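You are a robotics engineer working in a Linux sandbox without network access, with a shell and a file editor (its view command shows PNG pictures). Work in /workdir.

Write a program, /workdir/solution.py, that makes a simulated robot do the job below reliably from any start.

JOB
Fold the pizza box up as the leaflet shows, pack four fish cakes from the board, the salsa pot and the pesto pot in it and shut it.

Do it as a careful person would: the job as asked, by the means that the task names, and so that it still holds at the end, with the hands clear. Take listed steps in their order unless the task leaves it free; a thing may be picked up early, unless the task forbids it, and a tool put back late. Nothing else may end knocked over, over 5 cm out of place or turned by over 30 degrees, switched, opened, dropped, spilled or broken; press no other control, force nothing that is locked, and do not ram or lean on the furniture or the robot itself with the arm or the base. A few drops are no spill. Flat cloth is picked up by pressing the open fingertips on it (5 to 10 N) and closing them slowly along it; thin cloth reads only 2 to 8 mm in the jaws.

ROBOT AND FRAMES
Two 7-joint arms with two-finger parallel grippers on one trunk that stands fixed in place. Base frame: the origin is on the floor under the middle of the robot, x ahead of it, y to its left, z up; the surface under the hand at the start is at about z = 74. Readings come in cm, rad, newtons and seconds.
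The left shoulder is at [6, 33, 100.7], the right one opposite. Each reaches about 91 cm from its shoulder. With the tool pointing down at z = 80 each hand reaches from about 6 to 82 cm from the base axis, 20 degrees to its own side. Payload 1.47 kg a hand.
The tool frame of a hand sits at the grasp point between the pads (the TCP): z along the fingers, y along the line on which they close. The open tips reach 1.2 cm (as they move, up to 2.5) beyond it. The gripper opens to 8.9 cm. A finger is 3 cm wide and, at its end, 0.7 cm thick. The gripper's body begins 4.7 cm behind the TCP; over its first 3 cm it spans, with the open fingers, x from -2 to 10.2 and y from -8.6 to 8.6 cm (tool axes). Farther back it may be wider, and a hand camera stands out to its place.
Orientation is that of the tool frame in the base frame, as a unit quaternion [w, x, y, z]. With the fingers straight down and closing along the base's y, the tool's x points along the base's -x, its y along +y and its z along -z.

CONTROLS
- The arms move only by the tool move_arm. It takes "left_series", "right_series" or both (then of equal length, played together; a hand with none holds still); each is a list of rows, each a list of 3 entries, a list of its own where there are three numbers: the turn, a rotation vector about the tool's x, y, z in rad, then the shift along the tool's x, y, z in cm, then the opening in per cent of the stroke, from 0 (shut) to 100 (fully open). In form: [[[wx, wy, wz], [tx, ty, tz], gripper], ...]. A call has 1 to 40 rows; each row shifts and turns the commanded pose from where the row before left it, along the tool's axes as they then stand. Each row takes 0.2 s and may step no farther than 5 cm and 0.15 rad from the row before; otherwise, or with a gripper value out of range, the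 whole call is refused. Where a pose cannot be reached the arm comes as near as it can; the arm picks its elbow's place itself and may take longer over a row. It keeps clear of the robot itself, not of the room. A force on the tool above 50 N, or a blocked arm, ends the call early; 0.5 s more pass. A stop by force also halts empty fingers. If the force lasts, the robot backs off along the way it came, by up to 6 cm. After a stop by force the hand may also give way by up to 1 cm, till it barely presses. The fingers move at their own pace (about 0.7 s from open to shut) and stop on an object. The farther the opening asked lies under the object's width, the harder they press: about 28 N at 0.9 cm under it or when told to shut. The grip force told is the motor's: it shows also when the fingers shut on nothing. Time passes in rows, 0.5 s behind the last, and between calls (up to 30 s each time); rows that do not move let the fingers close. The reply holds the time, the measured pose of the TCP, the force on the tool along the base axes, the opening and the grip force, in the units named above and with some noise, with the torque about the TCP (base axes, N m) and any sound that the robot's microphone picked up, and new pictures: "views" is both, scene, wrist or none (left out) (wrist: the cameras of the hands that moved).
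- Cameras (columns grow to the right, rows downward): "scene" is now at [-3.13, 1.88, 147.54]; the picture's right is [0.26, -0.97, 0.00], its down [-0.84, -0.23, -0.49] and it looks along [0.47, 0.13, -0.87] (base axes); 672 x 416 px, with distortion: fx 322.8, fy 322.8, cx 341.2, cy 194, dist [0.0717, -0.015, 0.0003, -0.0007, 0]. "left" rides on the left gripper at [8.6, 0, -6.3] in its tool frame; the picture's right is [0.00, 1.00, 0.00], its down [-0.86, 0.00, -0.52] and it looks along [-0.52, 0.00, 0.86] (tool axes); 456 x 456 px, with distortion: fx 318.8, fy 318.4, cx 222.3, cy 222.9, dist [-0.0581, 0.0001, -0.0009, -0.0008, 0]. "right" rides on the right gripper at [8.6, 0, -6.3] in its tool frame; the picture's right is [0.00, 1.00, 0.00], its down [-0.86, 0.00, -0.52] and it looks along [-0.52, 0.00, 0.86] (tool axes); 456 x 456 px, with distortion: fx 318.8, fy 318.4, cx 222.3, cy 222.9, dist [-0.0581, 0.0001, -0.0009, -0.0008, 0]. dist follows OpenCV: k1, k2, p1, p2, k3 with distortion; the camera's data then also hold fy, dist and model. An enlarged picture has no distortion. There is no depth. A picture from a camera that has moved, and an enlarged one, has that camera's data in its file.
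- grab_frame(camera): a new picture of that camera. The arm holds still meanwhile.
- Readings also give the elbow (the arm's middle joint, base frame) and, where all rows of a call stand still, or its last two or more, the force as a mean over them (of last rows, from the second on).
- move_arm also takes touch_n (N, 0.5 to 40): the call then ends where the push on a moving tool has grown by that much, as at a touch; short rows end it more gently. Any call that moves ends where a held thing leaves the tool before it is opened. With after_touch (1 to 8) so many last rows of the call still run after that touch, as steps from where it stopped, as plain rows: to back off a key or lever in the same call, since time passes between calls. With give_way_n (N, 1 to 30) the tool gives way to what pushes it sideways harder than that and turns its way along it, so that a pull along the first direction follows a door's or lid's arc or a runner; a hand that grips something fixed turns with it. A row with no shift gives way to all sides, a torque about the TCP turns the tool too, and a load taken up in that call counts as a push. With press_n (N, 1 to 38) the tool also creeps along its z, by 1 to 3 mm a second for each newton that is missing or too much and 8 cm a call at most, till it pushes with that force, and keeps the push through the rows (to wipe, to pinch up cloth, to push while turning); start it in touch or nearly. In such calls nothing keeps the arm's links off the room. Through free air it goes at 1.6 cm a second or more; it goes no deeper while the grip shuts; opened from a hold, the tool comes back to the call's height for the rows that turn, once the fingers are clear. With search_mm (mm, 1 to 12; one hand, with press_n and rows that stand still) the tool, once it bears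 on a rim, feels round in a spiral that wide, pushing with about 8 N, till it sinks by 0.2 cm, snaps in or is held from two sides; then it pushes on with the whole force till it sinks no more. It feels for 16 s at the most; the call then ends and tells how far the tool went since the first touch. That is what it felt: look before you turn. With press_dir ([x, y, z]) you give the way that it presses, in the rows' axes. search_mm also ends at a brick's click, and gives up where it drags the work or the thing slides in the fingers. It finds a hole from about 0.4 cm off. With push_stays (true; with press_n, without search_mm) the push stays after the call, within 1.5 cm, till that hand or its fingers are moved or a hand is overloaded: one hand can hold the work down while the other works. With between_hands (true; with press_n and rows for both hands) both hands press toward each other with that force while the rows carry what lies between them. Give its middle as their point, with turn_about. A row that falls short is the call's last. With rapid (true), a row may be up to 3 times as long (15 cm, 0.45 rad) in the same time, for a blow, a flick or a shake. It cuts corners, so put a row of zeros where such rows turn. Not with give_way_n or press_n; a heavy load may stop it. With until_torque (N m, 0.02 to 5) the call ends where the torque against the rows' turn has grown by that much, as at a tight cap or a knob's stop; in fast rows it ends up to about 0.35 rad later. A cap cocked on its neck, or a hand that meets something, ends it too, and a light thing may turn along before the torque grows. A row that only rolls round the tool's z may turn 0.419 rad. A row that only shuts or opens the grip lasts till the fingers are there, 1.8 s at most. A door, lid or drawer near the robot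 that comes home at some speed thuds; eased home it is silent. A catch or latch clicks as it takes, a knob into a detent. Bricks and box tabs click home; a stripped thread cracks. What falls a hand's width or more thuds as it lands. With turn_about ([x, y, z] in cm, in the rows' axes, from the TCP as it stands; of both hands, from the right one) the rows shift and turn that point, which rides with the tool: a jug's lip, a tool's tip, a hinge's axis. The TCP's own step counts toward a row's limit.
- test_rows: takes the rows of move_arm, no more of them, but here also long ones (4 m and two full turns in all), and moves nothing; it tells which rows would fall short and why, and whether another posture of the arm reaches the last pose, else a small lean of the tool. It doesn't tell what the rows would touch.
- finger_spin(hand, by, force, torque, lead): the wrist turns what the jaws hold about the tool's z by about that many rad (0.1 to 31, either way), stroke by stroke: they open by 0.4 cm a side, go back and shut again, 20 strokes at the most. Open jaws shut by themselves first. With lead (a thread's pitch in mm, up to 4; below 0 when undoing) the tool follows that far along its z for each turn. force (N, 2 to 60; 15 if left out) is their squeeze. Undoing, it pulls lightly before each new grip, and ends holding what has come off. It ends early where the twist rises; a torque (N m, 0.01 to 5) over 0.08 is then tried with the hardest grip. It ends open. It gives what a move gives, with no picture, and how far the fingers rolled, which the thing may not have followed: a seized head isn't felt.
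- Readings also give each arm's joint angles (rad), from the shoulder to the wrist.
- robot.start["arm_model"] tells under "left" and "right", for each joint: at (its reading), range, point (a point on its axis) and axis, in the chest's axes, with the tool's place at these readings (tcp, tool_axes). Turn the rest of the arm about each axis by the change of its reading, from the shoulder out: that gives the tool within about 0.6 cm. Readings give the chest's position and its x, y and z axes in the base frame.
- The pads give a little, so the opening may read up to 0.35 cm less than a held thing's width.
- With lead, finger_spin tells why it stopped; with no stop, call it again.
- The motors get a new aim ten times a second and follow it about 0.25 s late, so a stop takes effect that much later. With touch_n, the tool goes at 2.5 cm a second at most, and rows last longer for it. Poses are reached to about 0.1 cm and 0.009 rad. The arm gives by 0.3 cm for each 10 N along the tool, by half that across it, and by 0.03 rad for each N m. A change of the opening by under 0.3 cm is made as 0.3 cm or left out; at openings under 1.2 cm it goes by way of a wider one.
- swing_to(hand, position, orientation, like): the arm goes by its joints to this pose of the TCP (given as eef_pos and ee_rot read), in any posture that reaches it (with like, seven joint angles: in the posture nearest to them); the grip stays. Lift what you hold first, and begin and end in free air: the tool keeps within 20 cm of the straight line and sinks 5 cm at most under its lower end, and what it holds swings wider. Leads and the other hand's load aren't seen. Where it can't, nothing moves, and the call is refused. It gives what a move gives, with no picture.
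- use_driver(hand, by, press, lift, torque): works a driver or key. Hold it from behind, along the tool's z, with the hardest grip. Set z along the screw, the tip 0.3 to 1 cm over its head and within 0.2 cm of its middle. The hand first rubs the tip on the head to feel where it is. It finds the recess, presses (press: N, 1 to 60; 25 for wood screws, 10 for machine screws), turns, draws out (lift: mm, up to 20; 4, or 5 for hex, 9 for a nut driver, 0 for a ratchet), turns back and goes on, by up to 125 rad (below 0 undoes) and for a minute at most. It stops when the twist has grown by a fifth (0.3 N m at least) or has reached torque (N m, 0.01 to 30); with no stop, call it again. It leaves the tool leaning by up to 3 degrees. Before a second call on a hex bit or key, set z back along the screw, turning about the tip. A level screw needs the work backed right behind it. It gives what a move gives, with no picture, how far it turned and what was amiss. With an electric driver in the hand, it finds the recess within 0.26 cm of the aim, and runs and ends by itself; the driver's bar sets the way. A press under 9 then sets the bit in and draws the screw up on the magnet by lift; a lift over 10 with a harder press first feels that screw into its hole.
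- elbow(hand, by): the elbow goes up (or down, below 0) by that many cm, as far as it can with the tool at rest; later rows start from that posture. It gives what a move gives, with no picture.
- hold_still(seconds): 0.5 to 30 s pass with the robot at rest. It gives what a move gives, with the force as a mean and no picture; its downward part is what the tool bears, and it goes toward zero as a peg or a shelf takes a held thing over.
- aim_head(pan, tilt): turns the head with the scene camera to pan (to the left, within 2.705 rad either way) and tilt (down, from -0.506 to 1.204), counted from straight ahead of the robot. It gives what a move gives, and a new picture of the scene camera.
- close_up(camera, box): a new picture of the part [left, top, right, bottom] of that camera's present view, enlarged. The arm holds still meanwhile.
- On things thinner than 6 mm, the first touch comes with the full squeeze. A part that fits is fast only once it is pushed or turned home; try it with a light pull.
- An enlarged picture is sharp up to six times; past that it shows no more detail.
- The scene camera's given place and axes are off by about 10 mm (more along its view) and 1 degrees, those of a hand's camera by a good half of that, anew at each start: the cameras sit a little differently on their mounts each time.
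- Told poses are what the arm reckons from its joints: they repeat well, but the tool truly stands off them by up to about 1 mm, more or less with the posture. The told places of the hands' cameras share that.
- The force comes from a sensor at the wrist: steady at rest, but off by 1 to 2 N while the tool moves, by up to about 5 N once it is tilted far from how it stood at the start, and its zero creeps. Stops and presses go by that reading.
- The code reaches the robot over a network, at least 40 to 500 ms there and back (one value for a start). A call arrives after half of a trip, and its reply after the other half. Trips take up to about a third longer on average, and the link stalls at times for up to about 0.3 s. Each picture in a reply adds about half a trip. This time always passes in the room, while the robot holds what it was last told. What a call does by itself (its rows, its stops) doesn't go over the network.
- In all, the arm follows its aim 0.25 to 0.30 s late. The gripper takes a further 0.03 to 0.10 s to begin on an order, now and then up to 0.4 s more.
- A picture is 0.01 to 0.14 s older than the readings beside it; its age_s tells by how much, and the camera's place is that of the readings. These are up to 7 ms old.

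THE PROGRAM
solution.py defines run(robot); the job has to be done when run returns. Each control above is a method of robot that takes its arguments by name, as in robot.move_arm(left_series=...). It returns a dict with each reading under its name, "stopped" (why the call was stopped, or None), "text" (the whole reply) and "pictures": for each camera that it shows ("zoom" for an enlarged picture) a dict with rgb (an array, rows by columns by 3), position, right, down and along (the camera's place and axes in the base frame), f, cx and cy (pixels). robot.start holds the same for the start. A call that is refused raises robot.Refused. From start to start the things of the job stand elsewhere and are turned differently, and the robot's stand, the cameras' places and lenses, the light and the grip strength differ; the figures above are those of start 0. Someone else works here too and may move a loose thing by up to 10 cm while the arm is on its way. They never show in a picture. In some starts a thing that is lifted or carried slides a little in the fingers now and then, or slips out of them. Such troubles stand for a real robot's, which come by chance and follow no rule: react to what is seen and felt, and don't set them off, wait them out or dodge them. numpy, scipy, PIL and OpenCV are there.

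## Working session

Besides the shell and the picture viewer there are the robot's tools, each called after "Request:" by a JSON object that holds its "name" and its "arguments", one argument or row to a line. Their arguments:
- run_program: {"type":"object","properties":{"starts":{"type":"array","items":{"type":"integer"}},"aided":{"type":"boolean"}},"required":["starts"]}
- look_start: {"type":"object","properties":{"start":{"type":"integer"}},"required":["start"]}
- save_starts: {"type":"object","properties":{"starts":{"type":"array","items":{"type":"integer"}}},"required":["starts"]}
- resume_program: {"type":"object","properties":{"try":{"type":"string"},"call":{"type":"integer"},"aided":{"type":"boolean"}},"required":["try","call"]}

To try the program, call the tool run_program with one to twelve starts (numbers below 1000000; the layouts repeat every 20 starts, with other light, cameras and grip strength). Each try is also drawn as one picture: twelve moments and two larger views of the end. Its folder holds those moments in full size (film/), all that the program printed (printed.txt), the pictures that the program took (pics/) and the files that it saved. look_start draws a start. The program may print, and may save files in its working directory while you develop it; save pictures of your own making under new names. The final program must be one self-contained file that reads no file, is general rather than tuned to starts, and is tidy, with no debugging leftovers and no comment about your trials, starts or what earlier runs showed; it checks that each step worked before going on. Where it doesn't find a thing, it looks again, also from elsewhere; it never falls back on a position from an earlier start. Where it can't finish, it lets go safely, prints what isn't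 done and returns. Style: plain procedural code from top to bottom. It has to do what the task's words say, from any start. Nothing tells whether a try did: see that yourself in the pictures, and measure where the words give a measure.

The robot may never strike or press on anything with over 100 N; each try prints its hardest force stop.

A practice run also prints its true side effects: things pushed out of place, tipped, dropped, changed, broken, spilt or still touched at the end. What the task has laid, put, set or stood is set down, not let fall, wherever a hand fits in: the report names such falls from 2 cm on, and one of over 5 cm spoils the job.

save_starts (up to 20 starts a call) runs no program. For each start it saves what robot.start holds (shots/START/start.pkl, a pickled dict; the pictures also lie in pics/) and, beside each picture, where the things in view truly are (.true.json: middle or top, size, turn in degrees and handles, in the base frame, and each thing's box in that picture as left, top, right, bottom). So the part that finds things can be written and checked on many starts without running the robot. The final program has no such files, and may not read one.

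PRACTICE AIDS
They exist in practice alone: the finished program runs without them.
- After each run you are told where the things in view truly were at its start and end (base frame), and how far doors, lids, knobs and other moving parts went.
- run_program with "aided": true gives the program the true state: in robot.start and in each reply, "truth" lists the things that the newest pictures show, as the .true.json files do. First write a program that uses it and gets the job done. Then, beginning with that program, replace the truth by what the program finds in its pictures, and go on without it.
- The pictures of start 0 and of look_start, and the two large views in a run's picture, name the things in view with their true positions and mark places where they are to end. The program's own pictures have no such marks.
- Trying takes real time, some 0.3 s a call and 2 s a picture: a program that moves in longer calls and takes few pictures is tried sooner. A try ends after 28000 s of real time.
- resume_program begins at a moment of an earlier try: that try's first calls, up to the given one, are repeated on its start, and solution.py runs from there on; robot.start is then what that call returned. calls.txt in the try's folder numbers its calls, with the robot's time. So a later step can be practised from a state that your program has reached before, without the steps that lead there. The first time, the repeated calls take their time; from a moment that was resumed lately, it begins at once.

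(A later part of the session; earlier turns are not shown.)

```bash
cd /workdir && cat src/vision.py
```

```text
# ---------------------------------------------------------------- the box as a model

def ear(side, end):
    return f"{SIDES[side]} {'front' if end > 0 else 'back'} ear"


def panel_list():
    """For each panel: the panel that it hangs on, a point of its crease, its outward direction and its corners."""
    def across(*corners):
        return list(corners) + [(-x, y) for x, y in corners[::-1]]

    panels = {
        'floor': (None, (0, -HALF), (0, 1), across((HALF, -HALF), (HALF, HALF))),
        'front wall': ('floor', (0, HALF), (0, 1), across((9.7, HALF), (9.7, 14.5))),
        'wall top': ('front wall', (0, 14.5), (0, 1), across((9.35, 14.5), (9.35, 15.1))),
        'inner wall': ('wall top', (0, 15.1), (0, 1), across((9.33, 15.1), (9.07, 19.65))),
        'back wall': ('floor', (0, -HALF), (0, -1), across((HALF, -14.5), (HALF, -HALF))),
        'lid': ('back wall', (0, -14.5), (0, -1), across((9.3, -32.85), (9.3, -14.5))),
        'flap': ('lid', (0, -32.85), (0, -1), across((7.55, -36.85), (8.75, -32.85)))}
    for side, name in SIDES.items():
        def mirrored(*corners):
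            return [(side * x, y) for x, y in corners]

        panels[name + ' side'] = ('floor', (side * HALF, 0), (side, 0),
                                  mirrored((HALF, -9.35), (14.45, -9.35), (14.45, 9.35), (HALF, 9.35)))
        panels[ear(side, 1)] = (name + ' side', (0, 9.35), (0, 1),
                                mirrored((9.9, 9.35), (14.25, 9.35), (14.25, 13.3), (13.3, 15.25), (9.9, 15.25)))
        panels[ear(side, -1)] = (name + ' side', (0, -9.35), (0, -1),
                                 mirrored((9.9, -14.95), (13.3, -14.95), (14.25, -12.95), (14.25, -9.35), (9.9, -9.35)))
        panels[name + ' tab'] = ('inner wall', (0, 19.6), (0, 1), mirrored((3.6, 19.6), (7.2, 19.6), (7.2, 19.93), (3.6, 19.93)))
        panels[name + ' wing'] = ('lid', (side * 9.22, 0), (side, 0),
                                  mirrored((9.22, -32.15), (13.22, -30.6), (13.22, -19.45), (11.9, -17), (10.5, -15.55),
                                           (9.22, -15.05)))
    return panels


def edge_samples():
    """Points along all edges of the panels' two faces: panel, the two corners' numbers and the share between them."""
    samples, first = [], 0
    for panel, (_, _, _, corners) in enumerate(PANELS.values()):
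        for face in range(2):
            for i, corner in enumerate(corners):
                j = (i + 1) % len(corners)
                count = int(np.linalg.norm(np.subtract(corners[j], corner)) / 0.7)
                samples += [(panel, first + i, first + j, (k + 1) / (count + 1)) for k in range(count)]
            first += len(corners)
    return np.array(samples)


SIDES = {1: 'far', -1: 'near'}
LOCKED = ('front wall', 'wall top', 'inner wall', 'far side', 'near side', 'far front ear', 'near front ear')
PANELS = panel_list()
SAMPLES = edge_samples()


def slabs(folds):
    """The corners of each panel in the box frame. `folds` gives the creases' angles; 'floor' tips the tray up."""
    frames, result = {None: (np.eye(3), np.zeros(3))}, []
    for name, (parent, crease, outward, corners) in PANELS.items():
        crease = vec(*crease, CARD / 2)
        bend = cv2.Rodrigues(vec(outward[1], -outward[0], 0) * np.radians(folds.get(name, 0)))[0]
        if name == 'back wall' and 'floor' in folds:
            parent = None
        axes, origin = frames[parent]
        axes, origin = frames[name] = axes @ bend, axes @ (crease - bend @ crease) + origin
        result.append(np.array([(x, y, z) for z in (0, CARD) for x, y in corners]) @ axes.T + origin)
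    return result


def sample_points(corners, samples):
    share = samples[:, 3:]
    return corners[samples[:, 1].astype(int)] * (1 - share) + corners[samples[:, 2].astype(int)] * share


# ---------------------------------------------------------------- pictures

def view_of(picture, camera):
    """A picture without distortion or colour cast, with its camera's pose and the place of the arms in it."""
    matrix = np.array([[picture['f'], 0, picture['cx']], [0, picture.get('fy', picture['f']), picture['cy']], [0, 0, 1]])
    rgb = np.ascontiguousarray(picture['rgb'])
    if picture.get('dist') is not None:
        rgb = cv2.undistort(rgb, matrix, np.array(picture['dist'], float))
    rgb = rgb.astype(np.float32) + 2
    smooth = cv2.GaussianBlur(rgb, (0, 0), 1)
    if camera not in now['white']:
        low, high = np.percentile(smooth[..., 2], (75, 92))
        now['white'][camera] = np.median(smooth[(smooth[..., 2] >= low) & (smooth[..., 2] <= high)], axis=0)
    rgb, smooth = rgb / now['white'][camera], np.log(smooth / now['white'][camera])
    view = dict(camera=camera, matrix=matrix, size=rgb.shape[1::-1], rgb=rgb, light=np.exp(smooth.max(axis=2)),
                warm=smooth[..., 0] - smooth[..., 2], red=smooth[..., 0] - smooth[..., 1],
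                position=np.array(picture['position'], float),
                axes=np.array([picture['right'], picture['down'], picture['along']], float).T,
                carrier=np.eye(3) if camera == 'scene' else measured(camera)[1])
    view['hidden'] = arm_mask(view)
    return view


def lens(view, mount=None):
    """The camera's true place and axes. `mount` is the shift and turn by which it sits off its given pose."""
    mount = now['mounts'][view['camera']] if mount is None else mount
    return (view['position'] + view['carrier'] @ mount[:3],
            cv2.Rodrigues(view['carrier'] @ np.radians(mount[3:]))[0] @ view['axes'])


def project(view, points, mount=None):
    """Pixels of points in the base frame, and how many pixels a cm takes there."""
    position, axes = lens(view, mount)
    seen = (np.asarray(points, float) - position) @ axes
    depth = np.maximum(seen[..., 2], 0.5)
    return seen[..., :2] / depth[..., None] * np.diag(view['matrix'])[:2] + view['matrix'][:2, 2], view['matrix'][0, 0] / depth


def on_level(view, pixels, height):
    """Where the rays through these pixels meet the level `height` over the table."""
    position, axes = lens(view)
    rays = np.concatenate([pixels, np.ones_like(pixels[..., :1])], axis=-1) @ np.linalg.inv(view['matrix']).T @ axes.T
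    return position + rays * (now['table'] + height - position[2]) / np.minimum(rays[..., 2:], -1e-3)


def pick(image, pixels):
    """The image's values at these pixels, 0 outside."""
    grid = np.asarray(pixels, np.float32).reshape(len(pixels), -1, 2)
    return cv2.remap(image, grid, None, cv2.INTER_LINEAR).reshape(np.shape(pixels)[:-1] + image.shape[2:])


def from_above(view, image, middle, reach, cell, height=0.0):
    """The image laid out on the level `height` round `middle`, rows along y, and the place of each of its cells."""
    steps = np.arange(-reach, reach, cell)
    grid = np.stack([*np.meshgrid(middle[0] + steps, middle[1] + steps),
                     np.full((len(steps),) * 2, now['table'] + height)], axis=-1)
    return pick(image.astype(np.float32), project(view, grid)[0]), grid[..., :2]


def arm_mask(view):
    """The part of a picture that the arms may hide."""
    mask = np.zeros(view['warm'].shape, np.float32)
    for hand in HANDS:
        position, axes = measured(hand)
        half = min(opening(hand), STROKE) / 2
        chains = [[((0, side * (half + 0.3), 1.5), 1.8), ((0, side * (half + 1), -2), 2), ((0, side * (4 + 0.7 * half), -5), 2.4),
                   ((0, side * 2.5, -9), 3.8)] for side in (1, -1)]
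        if hand != view['camera']:
            chains += [[((0, 0, -10), 5), ((0, 0, -27), 6)], [((-4, 0, -10), 2.5), ((9, 0, -7.5), 2.8)]]
        chains = [[(position + axes @ point, radius) for point, radius in chain] for chain in chains]
        if hand != view['camera']:
            elbow = np.array(now['reply'][hand + '_elbow'], float)
            chains.append([(position - 25 * axes[:, 2], 8), (elbow, 8), (vec(*SHOULDER[hand], CHEST), 8)])
        for chain in chains:
            for (start, radius), (end, end_radius) in zip(chain, chain[1:]):
                pixels, scales = project(view, np.linspace(start, end, 12))
                for pixel, scale, size in zip(pixels, scales, np.linspace(radius, end_radius, 12)):
                    if scale < view['matrix'][0, 0] / 4:
                        cv2.circle(mask, (int(pixel[0]), int(pixel[1])), int(size * scale), 1, -1)
    return mask


def snap(camera):
    return view_of(call('grab_frame', camera=camera)['pictures'][camera], camera)


def enlarged(points, margin):
    """An enlarged picture from the scene camera that takes in these points."""
    pixels, scales = project(now['scene'], points)
    low = np.maximum(pixels.min(axis=0) - margin * scales.mean(), 0)
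    high = np.minimum(pixels.max(axis=0) + margin * scales.mean(), now['scene']['size'])
    reply = call('close_up', camera='scene', box=[int(value) for value in (*low, *high)])
    return view_of(reply['pictures']['zoom'], 'scene')


# ---------------------------------------------------------------- finding the box

def rough_box(view, folds, near, reach, turns):
    """The place within `reach` cm and `turns` degrees of `near` where the model best covers the brown of the card."""
    cell, half = 0.5, 48
    card = (view['warm'] > 0.3) & (view['red'] < 0.38) & (view['light'] > 0.2)
    brown = from_above(view, (card - 0.5) * (1 - view['hidden']), near, half + reach, cell)[0]
    parts, found = slabs(folds), []
    for yaw in near[2] + np.arange(-turns, turns + 1, 3):
        shape = np.zeros((int(2 * half / cell),) * 2, np.float32)
        for corners in parts:
            shadow = on_level(view, project(view, to_world(corners, (*near[:2], yaw)))[0], 0)
            cv2.fillConvexPoly(shape, cv2.convexHull(np.round((shadow[:, :2] - near[:2] + half) / cell).astype(np.int32)), 1)
        template = 2 * shape - cv2.dilate(shape, np.ones((11, 11), np.uint8))
        _, score, _, (column, row) = cv2.minMaxLoc(cv2.matchTemplate(brown, template, cv2.TM_CCORR))
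        found.append((score, near[0] - reach + column * cell, near[1] - reach + row * cell, yaw))
    return vec(*max(found)[1:])


def match_outline(view, folds, box, mount, reach):
    """For the visible points of the model's outline: their samples, normals, scales and the card's edge near each."""
    parts = slabs(folds)
    corners, scales = project(view, to_world(np.concatenate(parts), box), mount)
    shape = np.zeros(np.multiply(view['warm'].shape, 4), np.uint8)
    for part in np.split(corners, np.cumsum([len(part) for part in parts])[:-1]):
        cv2.fillConvexPoly(shape, cv2.convexHull(np.round(np.clip(part, -4000, 4000) * 64).astype(np.int32)), 1, shift=4)
    pixels, scale = project(view, to_world(sample_points(np.concatenate(parts), SAMPLES), box), mount)
    along = corners[SAMPLES[:, 2].astype(int)] - corners[SAMPLES[:, 1].astype(int)]
    normals = along[:, ::-1] * (1, -1) / (np.linalg.norm(along, axis=1, keepdims=True) + 1e-9)
    normals *= np.where(pick(shape, 4 * (pixels + 0.6 * normals)) > 0, -1, 1)[:, None]

    def across(image, offsets, zoom=1):
        return pick(image, zoom * (pixels[:, None] + normals[:, None] * np.asarray(offsets)[..., None]))

    free = 1 - view['hidden']
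    keep = (across(shape, (0.5, 2, 4, 6), 4).max(axis=1) == 0) & (across(shape, (-1, -2.5), 4).min(axis=1) > 0)
    keep &= across(free, (-4, 0, 4)).min(axis=1) > 0.99
    pixels, normals, scale = pixels[keep], normals[keep], scale[keep]
    if not keep.any():
        return SAMPLES[keep], normals, scale, pixels
    offsets = np.arange(-60, 60.1, 0.5)
    offsets = offsets[np.abs(offsets) < reach * scale.max() + 1.5]
    blue = np.ascontiguousarray(view['rgb'][..., 2])
    rise = across(blue, offsets + 1) - across(blue, offsets - 1)
    rise *= (across(view['warm'], offsets + 3.5) < 0.24) & (np.abs(offsets) < reach * scale[:, None] + 1.5)
    rise *= np.maximum(across(view['warm'], offsets - 3), across(view['warm'], offsets - 5)) > 0.28
    weight = np.maximum(rise - 0.6 * rise.max(axis=1, keepdims=True), 0)
    weight *= np.abs(offsets - offsets[rise.argmax(axis=1)][:, None]) < 2.1
    offset = np.where(rise.max(axis=1) > 0.07, weight @ offsets / (weight.sum(axis=1) + 1e-9), np.nan)
    return SAMPLES[keep], normals, scale, pixels + normals * offset[:, None]


def fit_box(views, folds, box, loose=(), cameras=()):
    """Fits the box's place, the `loose` creases and the `cameras`' mounts to the card's outline in the views.

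    Returns the place, the creases, the mounts and, for each panel, whether each visible point lies on the outline."""
    def unpack(values):
        mounts = dict(now['mounts'], **dict(zip(cameras, values[3 + len(loose):].reshape(-1, 6))))
        return values[:3], dict(folds, **dict(zip(loose, values[3:]))), mounts

    def misses(values):
        place, angles, mounts = unpack(values)
        corners = to_world(np.concatenate(slabs(angles)), place)
        return np.concatenate([
            np.sum((project(view, sample_points(corners, samples), mounts[view['camera']])[0] - edges) * normals, axis=1) / scale
            for view, (samples, normals, scale, edges) in zip(views, matches)])

    prior = np.concatenate([box, [folds.get(name, 0) for name in loose], np.zeros(6 * len(cameras))])
    spread = np.concatenate([(3, 3, 8), [6] * len(loose), [0.7] * 6 * len(cameras)])
    values = np.concatenate([prior[:3 + len(loose)]] + [now['mounts'][camera] for camera in cameras])
    for reach in (2.0, 1.2, 0.6, 0.3):
        place, angles, mounts = unpack(values)
        matches = [match_outline(view, angles, place, mounts[view['camera']], reach) for view in views]
        values = least_squares(lambda v: np.append(np.nan_to_num(misses(v)), 0.03 * (v - prior) / spread), values,
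                               loss='cauchy', f_scale=reach / 4, x_scale=spread, max_nfev=12).x
    hits = np.abs(np.nan_to_num(misses(values), nan=9)) < 0.22
    panels = np.concatenate([match[0][:, 0] for match in matches])
    return (*unpack(values), {name: hits[panels == number] for number, name in enumerate(PANELS)})


def share(hits, *names):
    """Which part of the visible outline of these panels (of all, if none is named) lies where the model has it."""
    chosen = np.concatenate([hits[name] for name in names or PANELS])
    return chosen.sum() / max(len(chosen), 5 if names else 40)


def look():
    """Finds the box anew in an enlarged picture. Returns its creases as measured, and how each panel fits."""
    folds = now['folds']
    loose = [name for name in folds if name not in LOCKED or 'inner wall' not in folds]
    for attempt in range(3):
        views = [enlarged(to_world(np.concatenate(slabs(folds))), 14 if attempt else 3)]
        near = rough_box(views[0], folds, now['box'], 13, 36) if attempt else now['box']
        views += [snap(hand) for hand in HANDS if attempt == 2]
        box, angles, _, hits = fit_box(views, folds, near, loose)
        if share(hits) > 0.7:
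            set_box(*box)
            return angles, hits
    raise Trouble('the box is not seen as it should be')


# ---------------------------------------------------------------- finding the other things

def find_board(view):
    """The corners of the blue board, or None."""
    blue, grid = from_above(view, view['warm'] < -0.45, (50, 10), 50, 0.25, BOARD)
    contours = cv2.findContours((blue > 0.5).astype(np.uint8), cv2.RETR_EXTERNAL, cv2.CHAIN_APPROX_SIMPLE)[0]
    hulls = [cv2.convexHull(grid[contour[:, 0, 1], contour[:, 0, 0]].astype(np.float32)) for contour in contours]
    hull = max(hulls, key=cv2.contourArea, default=None)
    if hull is not None and cv2.contourArea(hull) > 380:
        return cv2.boxPoints(cv2.minAreaRect(hull))


def find_table_edge(view):
    """The x of the wooden strip along the table's near edge, or None."""
    cell = 0.25
    warm, grid = from_above(view, np.where(view['hidden'] > 0, np.nan, view['warm']), (50, -5), 40, cell)
    bare = np.roll(np.abs(warm) < 0.17, -8, axis=1) & np.roll(np.abs(warm) < 0.17, -30, axis=1)
    strip = ((warm > 0.3) & bare)[:, :140].sum(axis=0) * cell
    if strip.max() > 10:
        return grid[0, np.flatnonzero(strip > strip.max() / 2)[-1], 0]


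def find_items(view, middle, reach):
    """The kind, the place and the area of colour of each fish cake and pot within `reach` of `middle`."""
    cell, green, items = max(0.08, reach / 200), view['warm'] - view['red'], []
    colours = ((CAKE, (view['red'] > 0.38) & (green > 0.5) & (view['light'] > 0.2), 2.3, 12),
               ('salsa pot', (view['red'] > 0.3) & (green < 0.2), 3.2, 0.4),
               ('pesto pot', (view['red'] < 0) & (green > 0.1) & (green - 3 * view['red'] > 0.28), 3.2, 0.4))
    disc = cv2.getStructuringElement(cv2.MORPH_ELLIPSE, (int(2.6 / cell) * 2 + 1,) * 2) * cell ** 2
    for kind, colour, height, least in colours:
        top, grid = from_above(view, colour & (view['light'] > 0.13) & (view['hidden'] == 0), middle, reach, cell, height)
        for _, place, _ in items:
            top[np.linalg.norm(grid - place, axis=2) < 3.3] = 0
        for _ in range(CONTENTS.count(kind)):
            _, area, _, (column, row) = cv2.minMaxLoc(cv2.filter2D(top, -1, disc, borderType=cv2.BORDER_CONSTANT))
            if area < least:
                break
            place = grid[row, column]
            for _ in range(4):
                weight = top * (np.linalg.norm(grid - place, axis=2) < 2.8)
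                place = np.tensordot(weight, grid, 2) / weight.sum()
            top[weight > 0] = 0
            items.append((kind, place, area))
    return items
```

```bash
cd /workdir && cat src/fold.py
```

```text
# ---------------------------------------------------------------- laying the blank out

def gap_to(polygon, points):
    """The least distance of the points from a polygon; below 0 where one lies inside."""
    contour = np.asarray(polygon, np.float32)
    return min(-cv2.pointPolygonTest(contour, (float(point[0]), float(point[1])), True) for point in points)


def clear_of_board(box, corners, gap):
    """The place `box`, shifted to the right until the area round these corners keeps `gap` from the board."""
    box = vec(*box)
    hull = cv2.convexHull(np.asarray(corners, np.float32)[:, :2].copy())[:, 0]
    hull = np.column_stack([hull, np.zeros(len(hull))])
    while min(gap_to(now['board'], to_world(hull, box)), gap_to(to_world(hull, box)[:, :2], now['board'])) < gap:
        box[1] -= 0.5
    return box


def blank_place():
    """Square to the robot, near the table's edge, with room for a finger between the blank and the board."""
    corners = np.concatenate(slabs({}) + [vec((-2, 22.5, 0), (2, 22.5, 0))])
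    return clear_of_board((max(now['edge'] + 17.5, 36), -14, 0), corners, 1.8)


def look_round(view):
    """Notes the board and the table's edge where the view shows them. True if both are known."""
    for name, found in (('board', find_board(view)), ('edge', find_table_edge(view))):
        if found is not None:
            now[name] = found
    return 'board' in now and 'edge' in now


def survey():
    """With the hands out of the way, finds the blank, the board and the table's edge."""
    travel({hand: (vec(36, 49 * OWN[hand] - 3, now['table'] + 26), tool(-90), STROKE) for hand in HANDS})
    for hand in HANDS:
        unwind(hand)
    for pan, tilt in ((0.0, 1.0), (0.25, 0.9), (-0.25, 1.1)):
        view = now['scene'] = view_of(call('aim_head', pan=pan, tilt=tilt)['pictures']['scene'], 'scene')
        box, _, mounts, hits = fit_box([view], {}, rough_box(view, {}, vec(45, -15, 0), 35, 90), cameras=['scene'])
        if share(hits) > 0.7:
            now.update(box=box, mounts=mounts)
            if look_round(view):
                return
    raise Trouble('the blank, the board or the edge of the table was not found')


def press_down(spots, newtons, beside=None):
    """Presses shut fingers on the card at each hand's (x, y, axes), with a look at the box before and after.

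    `beside` is a point and axes at which the other hand waits. Returns a function that gives a hand's pose."""
    def pose(hand, height, box=None):
        x, y, axes = spots[hand]
        touch = CARD + FINGER / 2 * abs(axes[2, 0]) + 0.6 * abs(axes[2, 1])
        return at((x, y, touch + height), axes, rear=rears.get(hand, 0), box=box)

    def in_place():
        look()
        return all(np.linalg.norm(beyond(hand, pose(hand, 0))[:2]) < 1.5 for hand in spots)

    for attempt in range(5):
        rears = {}
        rears = {hand: least_rear(hand, pose(hand, 0), pose(hand, 8)) for hand in spots}
        goals = {hand: pose(hand, 8) for hand in spots}
        for hand in set(HANDS) - set(spots) if beside else ():
            goals[hand] = at(*beside, rear=least_rear(hand, at(*beside)))
        travel(goals)
        if not in_place():
            continue
        heights = (4.5, 1.5, 0.6, 0.1, -0.3, -0.15 - 0.02 * newtons)
        move({hand: [pose(hand, height) for height in heights] for hand in spots}, settle=2)
        if bear({hand: (0, 0, newtons) for hand in spots}, within=5) and in_place():
            return pose
        rise(9, *spots)
    raise Trouble('the card could not be held down')


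def drag_blank():
    """Slides the flat blank to its place under the fingertips of both hands."""
    pose = press_down({'left': (0, 10, facing('left', 0, 18)), 'right': (2, -28, facing('right', 0, 18))}, 15)
    depth = {hand: now[hand][0][2] - pose(hand, 0)[0][2] for hand in HANDS}
    start, goal, corners = now['box'], blank_place(), np.concatenate(slabs({}))
    away = start - 1.5 * np.append(turn('z', start[2])[:2, 1], 0)
    count = int(max(np.linalg.norm((goal - away)[:2]) / 1.2, abs(goal[2] - away[2]) / 3)) + 2
    places = [start] + [clear_of_board(box, corners, 0.8) for box in np.linspace(away, goal, count)]
    move({hand: [pose(hand, depth[hand], box) for box in places] for hand in HANDS}, step=1.6, settle=2)
    set_box(*goal)
    rise(9, *HANDS)


def calibrate():
    """Learns how the three cameras sit on their mounts, from views of the flat blank."""
    for attempt in range(3):
        hover = (0, 12, 22), facing('left')
        travel({'left': at(*hover, STROKE, rear=least_rear('left', at(*hover), least=21)),
                'right': at((0, -28, 24), facing('right'), STROKE)}, settle=2)
        look()
        views = [snap('left'), snap('right')]
        for point, camera in (((0, 7, 24), -90), ((2, -10, 24), 0), ((0, 0, 24), 90)):
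            travel({'left': at((0, 38, 24), facing('left', 0, 18), STROKE), 'right': at(point, tool(camera), STROKE)}, settle=2)
            views.append(snap('right'))
        travel({'right': at((0, -34, 22), facing('right', 0, 18), STROKE)}, settle=2)
        views.append(enlarged(to_world(np.concatenate(slabs({}))), 4))
        box, _, mounts, hits = fit_box(views, {}, now['box'], cameras=list(now['mounts']))
        if share(hits) > 0.8:
            now.update(box=box, mounts=mounts)
            return look_round(snap('scene'))
    raise Trouble('the views of the blank do not agree')


def lay_out():
    survey()
    drag_blank()
    calibrate()
    for attempt in range(3):
        x, y, yaw = now['box'] - blank_place()
        if -0.8 < x < 2 and -2 < y < 1 and abs(yaw) < 3:
            return
        drag_blank()
        look()
    raise Trouble('the blank would not slide into place')


# ---------------------------------------------------------------- folding the tray

def hold(hand, x, y, lean_x, lean=18, beside=None):
    """Holds the card down with shut fingers until that hand is moved again."""
    press_down({hand: (x, y, facing(hand, lean_x, lean))}, 31, beside)


def fold_panel(hand, name, wide, along, over):
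    """Lifts a flat panel by its edge, folds it to `over` degrees and lets the crease set. The other hand holds."""
    out = vec(*PANELS[name][2], 0)
    hinge, jaws, rear = vec(*PANELS[name][1], 0) @ out, min(wide + 2.3, STROKE), 0

    def pose(reach, z, tilt=4.5, width=jaws):
        axes = facing(hand, out[0] * tilt) if out[0] else tool(0, 0, out[1] * tilt)
        return at(out * (hinge + reach) + along * np.abs(out[[1, 0, 2]]) + vec(0, 0, z), axes, width, out, rear)

    def arc(angle, radius, width=jaws):
        return pose(radius * cos(angle) + 0.15 * sin(angle), radius * sin(angle) - 0.15 * min(cos(angle), 0), 11, width)

    def loaded(newton_cm):
        return force(hand) @ out > newton_cm / wide

    rear = least_rear(hand, pose(wide + 1, 8), pose(wide, 0), arc(over, wide, 2.5))
    travel({hand: pose(wide + 1, 8)})
    stroke = 1.85
    for push in range(14, 21):
        # One pad, just clear of the table, presses on the card's edge and takes it up by friction.
        move({hand: [pose(wide + 1, z) for z in (4, 2, 0.7, 0.2, -0.1)]}, settle=2)
        bear({hand: (None, None, 4.5)}, within=1.8)
        move({hand: [shifted(hand, -out * x) for x in (0.5, 0.9, 1.2, stroke)]}, settle=2)
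        if force(hand) @ out < 3.5:
            move({hand: [pose(wide + 1, 1.5)]})
            stroke += 0.25
            continue
        bear({hand: [push * x if x else None for x in out[:2]] + [2], other(hand): (None, None, 33)}, within=3)
        hinge += beyond(hand, pose(wide, 0)) @ out
        reach = wide - beyond(hand, now[hand]) @ out
        move({hand: [pose(reach * cos(a) + 0.15 * sin(a), np.interp(a, (12, 36), (reach, wide - 0.4)) * sin(a))
                     for a in (12 / wide, 28 / wide, 12, 17, 23, 29, 36, 43)]}, settle=2)
        cracked = loaded(16)
        move({hand: [pose(0.87 * wide + 0.8, 0.5 * wide + 0.4), pose(wide + 1, 1.5)]})
        if cracked:
            # The edge now stays a little off the table, and the fingertip gets under it.
            move({hand: [pose(wide + x, z, 11) for x, z in ((1, 1), (1, 0.25), (1, 0.2), (0.3, 0.2), (-0.1, 0.2), (-0.3, 0.25))]
                  + [arc(a, wide * r) for a, r in ((11, 0.9), (19, 0.87), (28, 0.83), (38, 0.79))]}, settle=2)
            if loaded(4):
                break
            move({hand: [arc(38, wide + 1)]})
    else:
        raise Trouble(f'the {name} would not come up')
    way = ((49, 0.76, 5.5), (61, 0.74, 5), (75, 0.72, 4), (90, 0.72, 3))
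    move({hand: [arc(a, wide * r, width) for a, r, width in way if a <= over]}, settle=2)
    if not loaded(6):
        raise Trouble(f'the {name} slid off the finger')
    if over > 90:
        way, held = [arc(a, wide * 0.76 - 0.1, 2.5) for a in np.linspace(90, over, 7)[1:]], tip(other(hand))
        move({hand: way}, settle=2)
        for _ in range(2):
            move({hand: [shifted(hand, tip(other(hand)) - held - beyond(hand, way[-1]))]}, step=0.5, settle=6)
    call('hold_still', seconds=4)
    back = [(130, 3), (110, 4), (90, 5), (60, jaws), (40, jaws), (25, jaws)]
    move({hand: [arc(a, wide * 0.78, width) for a, width in back if over / 3 < a < over] + [pose(wide + 1, 4), pose(wide + 1, 8)]})
    now['folds'][name] = 0.59 * over if over > 90 else 0.35 * over


def fold_ear(hand, side, end):
    """Sweeps an ear (end +1: front, -1: back) inward with one finger, while the other comes to back its side wall."""
    rear, lean_x = 0, 12 if side < 0 and hand == 'right' else 0

    def outer(x, z=0.7):
        return at((side * x, end * 13, z), facing(hand, side * 10), 5.5, (side, 0, 0), rear)

    def pose(x, y, width, z=2.0):
        return at((side * x, end * y, z), facing(hand, lean_x), width, (-side, 0, 0), rear)

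    rear = least_rear(hand, outer(13, 8), outer(13), pose(12, 13, 0), pose(7.2, 7.2, 5))
    travel({hand: outer(13, 8)})
    move({hand: [outer(13, 1.5), outer(12.5), outer(11)]}, settle=1)
    # The first push is made at the ear's foot: higher up, it would lean the wall in and jam the ear on the card below.
    for attempt in range(3):
        if move({hand: [outer(7)]}, step=0.5, touch_n=7):
            break
        move({hand: [outer(11), outer(15), outer(18 + attempt, 2), outer(11)]}, step=1.5, settle=1)
    else:
        raise Trouble(f'the {ear(side, end)} is jammed')
    move({hand: [outer(9), outer(9, 6.5), pose(12, 13, 0, 6.5)]})
    sweep = ((12, 13, 0), (10, 13, 1), (7.6, 12.3, 4), (7.2, 10.8, 5), (7.2, 8.5, 5), (7.6, 7.2, 4.4))
    move({hand: [pose(*point) for point in sweep]}, step=1.6)
    move({hand: [pose(9.8 - width, 7.2, width) for width in (2.6, 2.2)]}, settle=3)
    if end < 0:
        call('hold_still', seconds=3)
    move({hand: [pose(9.8 - width, 7.2, width) for width in (2.8, 3.6, 4.4, 5.2, 6, 6.8, 6.8)] + [pose(3, 7.2, 6.8, 9)]})
    now['folds'][ear(side, end)] = 83


def ears_out(hand, end):
    """The sides on which the hand's camera sees the ear of this end still standing out."""
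    hover = (0, 11 * end, 14), facing(hand)
    travel({hand: at(*hover, STROKE, rear=least_rear(hand, at(*hover)))}, settle=2)
    view = snap(hand)
    return [side for side in (-end, end)
            if pick(view['warm'], project(view, to_world([(side * HALF, end * 12.2, 2.7)]))[0])[0] > 0.3]


def fold_ears(hand, end):
    sides = (-end, end)
    for attempt in range(3):
        for side in sides:
            fold_ear(hand, side, end)
        sides = ears_out(hand, end)
        if not sides:
            return
    raise Trouble(f'the {ear(sides[0], end)} does not stay in')


def fold_sides():
    for side, hand in ((1, 'right'), (-1, 'left')):
        along = 1.5 * OWN[hand]
        hold(other(hand), -4 * side, -along, -12 * side, beside=((12.5 * side, along, 9), facing(hand)))
        fold_panel(hand, SIDES[side] + ' side', WALL, along, 146)
        now['folds'].update({ear(side, end): -14 for end in (1, -1)})
        rise(9, other(hand))


def fold_front_ears():
    hold('right', 0, -5.5, 0, beside=((-14, 14, 10), facing('left')))
    fold_ears('left', 1)


def fold_front_wall():
    rise(9, 'right')
    hold('right', 0, -2, 0, 24, beside=((0, 18, 10), tool(0)))
    fold_panel('left', 'front wall', 9.95, 0, 66)


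def crease_wall_top():
    """Pinches the upright inner wall and bends the crease below it against the table, so that it rolls easily."""
    rear = 0

    def outer(y, z, lean, width):
        return at((0, HALF + y, z), tool(0, 0, lean), width, (0, 1, 0), rear)

    def pinch(wall, lean, width=0.0):
        crease = vec(0, HALF + (WALL - 0.2) * cos(wall), CARD / 2 + WALL * sin(wall))
        return at(crease + 1.05 * vec(0, sin(lean), cos(lean)), tool(0, 0, lean), width, rear=rear)

    look()
    rear = least_rear('left', pinch(0, -15), pinch(90, 0))
    way = [outer(*point) for point in ((11, 8, 10, 6), (10.6, 3.5, 10, 6), (8, 4, 15, 5), (5, 5.6, 20, 4), (2.5, 6.6, 12, 3))]
    move({'left': way + [pinch(88, 2, width) for width in (2, 0.9, 0)]}, step=1.5, settle=3)
    move({'left': [pinch(wall, 0) for wall in range(80, -1, -10)] + [pinch(0, lean) for lean in (-5, -10, -15)]}, step=1, settle=2)
    call('hold_still', seconds=4)
    move({'left': [pinch(0, -12), pinch(15, -5), pinch(15, 0, 4), pinch(15, 0, 6), outer(8.5, 9, 5, 7)]}, step=1)


def roll_inner_wall():
    """One finger backs the front wall while the other rolls the inner wall over it; a press sets the tabs."""
    rear, clicks = 0, now['clicks']

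    def pose(y, z, lean=0, width=0):
        return at((0, HALF + y, z), tool(0, 0, lean), width, (0, 1, 0), rear)

    def follow(points, **options):
        move({'left': [pose(*point) for point in points]}, **options)

    crease_wall_top()
    rear = least_rear('left', pose(0.2, 1, 0, 2.6), pose(1.2, 7, 0, 3))
    for attempt in range(4):
        follow([(8.5, 9, 45, 7), (8.5, 4, 45, 7)])
        follow([(6, 1.6, 42, 7), (4.5, 1.3, 42, 7), (3.9, 2.5, 44, 7), (3, 3.5, 46, 7), (1.8, 4.3, 48, 7), (0.3, 4.6, 52, 7)],
               step=1, settle=2)
        follow([(0.3, 4.6, 52, 4.4)] * 2 + [(0.2, 3.1, 48, 4.4), (0.2, 2.2, 46, 4.9), (0.2, 1.6, 42, 5.05)], step=0.5, settle=2)
        follow([(0.2, 1.7, 28, 4.4), (0.2, 1.7, 14, 3.8), (0.2, 1.5, 3, 3.2), (0.2, 0.9, 0, 2.9)], step=0.5, settle=2)
        for squeeze in range(3):
            # The jaws rise while the tabs slide over the floor, and sink when these reach their slots.
            follow([(0.2, 1.1, 0, 2.3), (0.2, 1.3, 0, 1.9), (0.2, 1.6, 0, 1.5)], step=0.25, settle=3)
            follow([(0.2, 1, 0, 1.5), (-0.35, 0.6 + 0.5 * squeeze)], step=0.25, settle=4)
            if opening('left') < 1.15:
                break
            follow([(0.6, 1.7, 0, 2.1), (0.4, 1.4, 0, 2.4), (0.3, 0.9, 0, 2.5)], step=0.4, settle=1)
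        follow([(1.2, 1.2, 0, 3)] * 3)
        follow([(1.2, 7, 0, 3), (-0.4, 7), (-0.4, 6)])
        follow([(-0.4, 4.5 - 0.15 * attempt)], step=0.4, settle=3)
        follow([(-0.4, 10)])
        if now['clicks'] >= clicks + 2:
            now['folds'].update(dict.fromkeys(LOCKED, 90))
            return
    raise Trouble('the tabs did not click into their slots')


def fold_back_ears():
    """The left hand takes the tray by its front wall, slides it nearer and holds it while the right hand folds."""
    rear = 0

    def pose(z, width, box=None):
        return at((0, HALF - 0.35, z), tool(0), width, rear=rear, box=box)

    look()
    corners = vec((10.5, 10.5), (-10.5, 10.5), (-14, -37), (14, -37), (-3, 15), (3, 15))
    goal = clear_of_board((max(now['edge'] + 16, 43), -4, 0), corners, 1)
    rear = least_rear('left', pose(2.2, 0), pose(9, 4))
    travel({'left': pose(9, 4)})
    move({'left': [pose(2.2, 4), pose(2.2, 0.9)]})
    move({'left': [(*now['left'][:2], 0)]}, settle=2)
    if opening('left') < 0.4:
        raise Trouble('the front wall is not between the fingers')
    rise(9, 'right')
    move({'left': [(*pose(2.2, 0.9, goal)[:2], 0)]}, step=1.5, swing=0.05, settle=2)
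    set_box(*goal)
    look()
    fold_ears('right', -1)
```

```bash
cd /workdir && cat src/pack.py src/lid.py src/main.py src/dev.py
```

```text
# ---------------------------------------------------------------- packing

SLOTS = [vec(x, y) for y in (-5.65, -0.3, 5.05) for x in (3.7, -3.7)]


def item_pose(place, height, width, rear):
    """The left hand round an item whose foot is `height` over the table at `place` (base frame)."""
    return at((*to_box((*place, 0))[:2], height + 0.35), facing('left'), width, rear=rear)


def look_down(kind, place):
    """Where the item near `place` is, seen by the left hand's camera from straight above it; None if it is gone."""
    for attempt in range(3):
        position, axes, width = item_pose(place, 6, 6.6, 21)
        position[:2] += place - (position + axes @ (8.6, 0, -6.3))[:2]
        travel({'left': (position, axes, width)}, settle=2)
        spots = [spot for seen, spot, _ in find_items(snap('left'), place, 8) if seen == kind]
        spot = min(spots, key=lambda spot: np.linalg.norm(spot - place), default=None)
        if spot is None or np.linalg.norm(spot - place) < 1.3:
            return spot
        place = spot


def all_items():
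    """The items in and round the box and on the board, seen from the head."""
    travel({'left': at((0, 42, 22), facing('left', 0, 18), 6.6)})
    unwind('left')
    corners = np.concatenate([to_world(slabs({})[0])[:, :2], now['board']])
    view = enlarged(np.column_stack([corners, np.full(len(corners), now['table'])]), 8)
    return find_items(view, (corners.min(axis=0) + corners.max(axis=0)) / 2, 40)


def in_tray(place):
    return np.abs(to_box((*place, 0))[:2]).max() < HALF


def pack_item(kind, place, slot):
    """Takes an item to its slot, low all the way. False if it was not found, not gripped or lost."""
    place, goal = look_down(kind, place), to_world((*slot, 0))[:2]
    if place is None:
        return False
    foot = CARD if in_tray(place) else BOARD if gap_to(now['board'], [place]) < 0 else 0
    grip = 4.45 if kind == CAKE else 4.8
    rear = least_rear('left', item_pose(place, 6, grip, 0), item_pose(goal, 6, grip, 0), least=15)

    def pose(spot, height, width=grip):
        return item_pose(spot, height, width, rear)

    move({'left': [pose(place, 5.5, 6.6), pose(place, foot + 0.8, 6.6), pose(place, foot, 6.6)]}, step=3)
    move({'left': [pose(place, foot, 5.3), pose(place, foot)]}, settle=3)
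    if now['reply']['left_finger_force'] < 0.8:
        move({'left': [pose(place, foot, 6.6)] * 2 + [pose(place, 6, 6.6)]})
        return False
    line = np.linspace(place, goal, int(np.linalg.norm(goal - place) / 1.5) + 2)
    out = np.abs(to_box(np.column_stack([line, np.zeros(len(line))]))[:, :2]).max(axis=1)
    heights = np.interp(out, (4, 5.2, 14.5, 18), (1.5, 5.9, 5.9, BOARD + 0.9))
    heights[np.argmin(out):] = heights.min(where=out == out.min(), initial=5.9)
    way = [pose(spot, height) for spot, height in zip(line, heights)] + [pose(goal, 1.1), pose(goal, 0.6), pose(goal, CARD)]
    if not move({'left': way}, step=2, settle=2, carrying=True):
        rise(7, 'left')
        return False
    move({'left': [pose(goal, CARD, 5.6)]}, settle=2)
    move({'left': [pose(goal, 6, 5.6)]})
    return True


def pack():
    look()
    for attempt in range(8):
        items = all_items()
        look()
        packed = [to_box((*place, 0))[:2] for _, place, _ in items if in_tray(place)]
        if len(packed) == len(CONTENTS):
            return
        free = [slot for slot in SLOTS if all(np.linalg.norm(slot - spot) > 3.5 for spot in packed)]
        waiting = sorted((item for item in items if not in_tray(item[1])), key=lambda item: np.linalg.norm(item[1] - now['box'][:2]))
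        for (kind, place, _), slot in zip(waiting, free):
            if not pack_item(kind, place, slot):
                break
    raise Trouble('not everything is in the box')


# ---------------------------------------------------------------- folding the lid

def tipped(point, angle):
    """A point of the tray when that is tipped up by `angle` about the back crease."""
    pivot = vec(0, -HALF, CARD / 2)
    return pivot + turn('x', angle) @ (np.asarray(point, float) - pivot)


def fold_back_wall():
    """With the lid held flat, tips the tray up until the back wall stands square to its floor."""
    face, rear = HALF + 0.6, 0

    def pose(angle, outward):
        return at(tipped((0, face + outward, 3.6), angle), tool(0, 0, np.interp(angle, (0, 90), (42, 15))), rear=rear)

    travel({'right': at((2.5, -24, 14), facing('right', 25, 18))})
    unwind('right', 1)
    hold('right', 2.5, -24, 25)
    move({'left': [(*now['left'][:2], 4)] * 3})
    rise(10, 'left')
    look()
    rear = least_rear('left', pose(90, 0), pose(60, 0))
    travel({'left': at((0, face + 3, 10), tool(0, 0, 42), rear=rear)})
    move({'left': [pose(0, 2.5), pose(0, 0.5)]})
    move({'left': [pose(0, -0.3)]}, step=0.5, settle=2)
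    if not bear({'left': (None, 8, None)}, within=2):
        raise Trouble('the finger does not bear on the front wall')
    face += beyond('left', pose(0, 0))[1]
    move({'left': [pose(a, -0.35) for a in (3, 8, 15, 22, 30, 38, 45, 52, 60, 68, 75, 80, 85, 90)]}, step=1.5, settle=2)
    call('hold_still', seconds=5)
    move({'left': [pose(a, -0.3) for a in (82, 75, 68, 60, 52, 45, 38)]}, step=1.5, settle=2)
    move({'left': [pose(38, 0.4), pose(38, 4)]}, step=0.7, settle=2)
    now['folds']['floor'] = 35
    move({'left': [shifted('left', (0, 0, 3))]})


def set_tray_down():
    """The right hand takes the lid by its far wing and lets it rise until the tray stands on the table."""
    def pose(angle, width, back=0.0):
        axes = turn('x', -angle) @ tool(-90, 0, -15)
        return at(tipped((9.0, -21.5, 1.9), -angle) - axes[:, 2] * back, axes, width)

    travel({'right': pose(0, 4, 7)})
    move({'right': [pose(0, 4), pose(0, 0.9)]})
    move({'right': [(*now['right'][:2], 0)]}, settle=2)
    move({'left': [shifted('left', by) for by in ((0, 0, 5), (-4, 4, 11), (-4, 12, 20))]})
    travel({'left': at((0, 18, 22), facing('left', 0, 18))})
    move({'right': [pose(a, 0) for a in (5, 10, 16, 22, 28, 34, 39)]}, step=1.2, settle=2)
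    move({'right': [(*now['right'][:2], 3.5)] * 3})
    move({'right': [pose(39, 3.5, 8)]})
    move({'right': [shifted('right', (0, -15, 8))]})
    del now['folds']['floor']
    now['folds']['back wall'] = 38


def fold_wings_and_flap():
    travel({'left': at((-10, -6, 19), facing('left', -3, 10), 4)})
    look()
    fold_panel('left', 'near wing', 3.98, -24, 158)
    hold('left', -3, -22, -16, 28)
    rise(9, 'right')
    fold_panel('right', 'far wing', 3.98, -23.5, 158)
    move({'right': [shifted('right', (0, -10, 1))]})
    fold_panel('right', 'flap', 4.0, -1, 97)
    look()
    set_tray_down()


# ---------------------------------------------------------------- shutting the box

def lid_point(lid, radius, off):
    """A point `off` over the middle plane of the lid, when that is turned by `lid` degrees from upright."""
    return vec(0, -HALF, 4.95) + radius * vec(0, sin(lid), cos(lid)) + off * vec(0, -cos(lid), sin(lid))


def fold_lid_over():
    """The right hand folds the lid over and backs the box; the left tucks the flap in and presses the lid home."""
    def front(y, z, lean=50):
        return at((0, y, z), tool(0, 0, lean))

    def on_flap(lid, flap, lean, off=0.0):
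        point = lid_point(lid, 18.35, 0) + 2.5 * vec(0, sin(lid + flap), cos(lid + flap))
        point[1] -= np.interp(flap, (57, 80, 100), (0, 0.5, 0.7))
        return at(point + (0.2 + off) * vec(0, -cos(lid + flap), sin(lid + flap)), tool(0, 0, lean))

    def behind(point, lean, width=0.0):
        return at(point, tool(0, 0, -lean), width, (0, 1, 0))

    def astride(lid):
        """One fingertip on the lid, the other on the back wall."""
        top = lid_point(lid, 7.3 + (lid - 68) * 0.035, 0.2)
        return behind(top, np.degrees(np.arccos((top[1] + 9.85) / 8.3)), 8.3)

    rise(12, 'left')
    travel({'left': front(16, 12), 'right': behind((0, -42, 24), 50)})
    look()
    travel({'left': front(14, 10), 'right': behind((0, -42, 14), 50)})
    move({'left': [front(13, 4), front(10.3, 4)], 'right': [behind((0, -38, 3.2), 55)]}, step=3)
    move({'right': [behind((0, -23, 3.2), 58)]})
    move({'right': [behind(tipped((0, -HALF - 12, -0.4), -a), 62) for a in (35, 50, 62, 74, 83, 90)]}, step=1.5, settle=2)
    move({'right': [behind(lid_point(a, 7.3, 0.3), np.interp(a, (0, 30, 68), (62, 55, 18)))
                    for a in (8, 16, 24, 32, 40, 48, 56, 62, 68)]}, step=1, swing=0.08, settle=2)
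    move({'right': [behind(lid_point(68, 7.3, 0.2), 17, width) for width in (1.5, 3, 4.5, 6, 7.2, 8.3, 8.3)] + [astride(68)]},
         swing=0.07, settle=2)
    move({'left': [front(15, 5), front(15, 12), on_flap(68, 57, 50, 2)]})
    move({'left': [on_flap(68, flap, 55) for flap in (60, 75, 88, 100)]}, step=0.5, settle=2)
    move({'left': [on_flap(lid, 100, 58) for lid in (72, 76, 79)]}, step=0.5, settle=2)
    move({'right': [astride(77), astride(81)]}, step=0.6, swing=0.06, settle=2)
    move({'left': [shifted('left', (0, 2, 0.5))]}, step=0.6, settle=2)
    move({'left': [front(11, 10, 35), front(6, 10, 30), front(6, 7.5, 30)]})
    move({'left': [front(6, 5.25, 30)]}, step=0.4, settle=2)
    call('hold_still', seconds=5)
    move({'right': [shifted('right', (0, -0.5, 1.5)), shifted('right', (0, -4, 8))]}, step=1)
    move({'left': [front(6, 7, 30)]}, step=1)
    move({'left': [front(20, 18, 30)], 'right': [shifted('right', (0, -12, 6))]})


def shut_lid():
    shut = dict.fromkeys(now['folds'].keys() | {'lid'}, 90)
    for attempt in range(3):
        fold_lid_over()
        view = enlarged(to_world(np.concatenate(slabs(shut))), 8)
        _, angles, _, hits = fit_box([view], shut, now['box'], ['back wall', 'lid'])
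        if share(hits) > 0.75 and angles['back wall'] + angles['lid'] > 175:
            return
        now['folds'].update({'back wall': 53, 'lid': 54})
    raise Trouble('the lid does not stay shut')


# ---------------------------------------------------------------- the job

STEPS = [('lay the blank out', lay_out), ('fold the side walls up', fold_sides), ('fold the front ears in', fold_front_ears),
         ('fold the front wall up', fold_front_wall), ('roll the inner wall into its slots', roll_inner_wall),
         ('fold the back ears in', fold_back_ears), ('fold the back wall up', fold_back_wall),
         ('fold the wings and the flap in', fold_wings_and_flap), ('pack the box', pack), ('shut the box', shut_lid)]


def let_go():
    """Opens whatever grips and takes both hands up and apart, clear of the work."""
    try:
        for hand in HANDS:
            take_measured(hand)
        move({hand: [(*now[hand][:2], min(opening(hand) + 1.2, STROKE))] * 3 for hand in HANDS})
        move({hand: [shifted(hand, (0, 0, 6)), shifted(hand, (0, 10 * OWN[hand], 16))] for hand in HANDS}, step=2)
    except (Trouble, now['robot'].Refused) as trouble:
        print(f'The hands could not be raised: {trouble}')


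def run(robot):
    begin(robot)
    for number, (_, step) in enumerate(STEPS):
        try:
            step()
        except (Trouble, robot.Refused) as trouble:
            let_go()
            print(f'Stopped: {trouble}. Not done:', '; '.join(words for words, _ in STEPS[number:]))
            return
    print('The box is folded, packed and shut.')


# ---------------------------------------------------------------- DEV
import sys as _sys, pickle as _pickle, base64 as _b64, traceback as _tb
LOG = open('log.txt', 'w'); BRIEF = open('brief.txt', 'w')
DEV = {'n': 0, 'T': {}, 'A': {}, 'truth': []}
def fm(v, d=1): return '[' + ' '.join('%.*f' % (d, x) for x in np.ravel(v)) + ']'
def say(*a, loud=False):
    print(*a, file=BRIEF, flush=True)
    if loud: print(*a)
def note(r):
    for t in r.get('truth') or []:
        DEV['T'][t['name'].replace('pizza box ', '')] = t
        if 'now' in t: DEV['A'][''.join(w[0] for w in t['name'].split()[2:])] = t['now']
    if r.get('truth'): DEV['truth'] = r['truth']
def angles(every=False):
    A = DEV['A']; old = DEV.setdefault('shown', {})
    out = ' '.join('%s=%.0f' % (k, v) for k, v in sorted(A.items()) if abs(v - (0 if every else old.get(k, 0))) > 1.5)
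    old.update({k: v for k, v in A.items() if abs(v - old.get(k, 0)) > 1.5})
    return out
def box_error():
    t = DEV['T'].get('pizza box')
    if not t: return ''
    return 'box%s' % fm([*to_box(t['centre'])[:2], wrap(t['yaw'] - 180 - now['box'][2])], 2) + (' tilt%.0f' % t['tilt'] if t.get('tilt', 0) > 1 else '')
def where():
    f = _sys._getframe(1); names = []
    while f:
        n = f.f_code.co_name
        if n not in ('call', 'move', 'where', 'run', '<lambda>', 'wrapped', 'follow', 'dev_look', 'dev_move', 'dev_call', 'travel') and f.f_code.co_filename == _FILE: names.append('%s:%d' % (n, f.f_lineno))
        f = f.f_back
    return '<'.join(names[:2])
_FILE = _sys._getframe().f_code.co_filename
_call = call
def dev_call(control, **k):
    r = _call(control, **k); DEV['n'] += 1; note(r)
    print('#', DEV['n'], control, {a: b for a, b in k.items() if 'series' not in a}, {a: len(b) for a, b in k.items() if 'series' in a}, file=LOG); print(r['text'], file=LOG, flush=True)
    if 'left_eef_pos' in r:
        hs = [h for h in HANDS if h + '_series' in k] or HANDS
        say(DEV['n'], 't%.0f' % r['time'], where(), *['%s%s F%s w%.1f g%.1f' % (h[0].upper(), fm(tip(h)), fm(force(h)), opening(h), r[h + '_finger_force']) for h in hs], angles())
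    for l in r['text'].split('\n'):
        if 'short by' in l or 'heard' in l or ('stopped' in l and 'touch_n' not in k): say('  !', DEV['n'], where(), l[:150], loud='click' not in l and 'left the tool' not in l)
    return r
call = dev_call
_fit = fit_box
def fit_box(views, folds, box, loose=(), cameras=()):
    f = _fit(views, folds, box, loose, cameras); DEV['fit'] = f
    DEV['pics'] = DEV.get('pics', 0) + 1
    try:
        ims = []
        for v in views:
            im = np.clip(v['rgb'] * 200 * (1 - 0.3 * v['hidden'][..., None]), 0, 255).astype(np.uint8).copy()
            m = f[2][v['camera']]; smp, n, sc, e = match_outline(v, f[1], f[0], m, 0.3)
            if len(smp):
                px = project(v, to_world(sample_points(np.concatenate(slabs(f[1])), smp), f[0]), m)[0]
                for p, q, k in zip(px, e, sc): cv2.circle(im, (int(p[0] + .5), int(p[1] + .5)), 1, (0, 255, 0) if np.linalg.norm(p - q) / k < 0.22 else (255, 0, 0), -1)
            ims.append(cv2.resize(im, (int(im.shape[1] * 416 / im.shape[0]), 416)))
        cv2.imwrite('fit%04d.jpg' % DEV['n'], np.concatenate(ims, 1)[..., ::-1])
    except Exception as e: say('draw', e)
    keep = now['box']; now['box'] = f[0]
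    say('   fit', DEV['n'], where(), fm(f[0]), 'share %.2f/%d' % (share(f[3]), sum(map(len, f[3].values()))), box_error(), ' '.join('%s=%.0f(%d/%d)' % (''.join(w[0] for w in n.split()), f[1][n], f[3][n].sum(), len(f[3][n])) for n in loose))
    now['box'] = keep
    return f
_items = find_items
def find_items(view, middle, reach):
    it = _items(view, middle, reach)
    def err(k, p):
        c = [p - t['centre'][:2] for t in DEV['truth'] if t['name'] == k]
        return fm(min(c, key=np.linalg.norm), 2) if c else ''
    say('   items', DEV['n'], *['%s%s a%.1f e%s' % (k[0], fm(to_box((*p, 0))[:2]), a, err(k, p)) for k, p, a in it])
    return it
def hand_boxes(w):
    d = tip_depth(w); k = 5.3 + 3.3 * w / 8.89; B = []
    for s in (1, -1):
        for (y0, y1, z0, z1) in ((w / 2, w / 2 + .6, d - .9, d), (w / 2, w / 2 + 1.33, d - 4.05, d - .9), (w / 2, (w / 2 + 1.33 + k) / 2, d - 5.2, d - 3.6), (w / 4, k, -7.0, d - 5.2)):
            B.append(((-1.6, min(s * y0, s * y1), z0), (1.6, max(s * y0, s * y1), z1)))
    B += [((-2.2, -5.2, -7.7), (2.2, 5.2, -4.9)), ((-3.7, -5.2, -15), (3.7, 5.2, -7.7)), ((-6, -1.5, -12.5), (-3.3, 1.5, -8)), ((3, -.7, -10), (8, .7, -7)), ((7, -1.7, -9.5), (10.4, 1.7, -5)), ((-4.5, -4.5, -27), (4.5, 4.5, -15))]
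    return np.array(B)
_G = np.array([(a, b, c) for a in np.linspace(0, 1, 4) for b in np.linspace(0, 1, 4) for c in np.linspace(0, 1, 4) if {a, b, c} & {0, 1}])
def hand_points(wp):
    B = hand_boxes(wp[2]); return (B[:, None, 0] + _G[None] * (B[:, None, 1] - B[:, None, 0])).reshape(-1, 3) @ wp[1].T + wp[0]
def sdist(P, wp):
    B = hand_boxes(wp[2]); q = ((P - wp[0]) @ wp[1])[:, None]
    e = np.maximum(B[None, :, 0] - q, q - B[None, :, 1]); return np.linalg.norm(np.maximum(e, 0), axis=2) + np.minimum(e.max(2), 0)
def clear(a, b):
    if np.linalg.norm(a[0] - b[0]) > 30: return 20
    return min(sdist(hand_points(a), b).min(), sdist(hand_points(b), a).min())
_move = move
def dev_move(ways, **k):
    if ways:
        n = max(len(w) for w in ways.values()); worst = 99
        for i in sorted(set(list(range(0, n, max(1, n // 5))) + [n - 1])):
            worst = min(worst, clear(*[ways[h][min(i, len(ways[h]) - 1)] if h in ways else now[h] for h in HANDS]))
        if worst < 0.8: say('  ! hands %.1f apart in call %d' % (worst, DEV['n'] + 1), where())
    return _move(ways, **k)
move = dev_move
def shot(point, size=16):
    enlarged(to_world([point]), size)
def wrap_step(number, step):
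    def wrapped():
        state = {k: v for k, v in now.items() if k not in ('robot', 'reply')}
        if 'scene' in state: state['scene'] = {k: v for k, v in state['scene'].items() if np.size(v) < 50}
        _pickle.dump((DEV['n'], state, DEV['A']), open('state%d.pkl' % number, 'wb'))
        say('== step', number, step.__name__, 'call', DEV['n'])
        try: step()
        except Exception:
            say('FAILED at', DEV['n'], step.__name__, box_error(), angles(True), loud=True); say(_tb.format_exc()[-700:])
            if 'scene' in now: shot((0, -8, 3), 22)
            raise
        say('== done', number, 't%.0f' % now['reply']['time'], fm(now['box']), box_error(), angles(True))
        if number == STOP: raise SystemExit
    return wrapped
RESUME, FIRST, STOP, AT = None, 0, 99, None
#SETTINGS
STEPS = [(w, wrap_step(i, s)) for i, (w, s) in enumerate(STEPS)][FIRST:]
_begin = begin
def begin(robot):
    _begin(robot); note(robot.start)
    if RESUME:
        DEV['n'], state, A = _pickle.loads(_b64.b64decode(RESUME)); now.update(state); DEV['A'] = dict(A, **DEV['A'])
        if AT:
            DEV['n'] = AT
            for h in HANDS: now[h] = (*measured(h), min(opening(h), STROKE))
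_run = run
def run(robot):
    try: _run(robot)
    except SystemExit: pass
    print('t%.0f' % now['reply']['time'], DEV['n'], angles(True))
```

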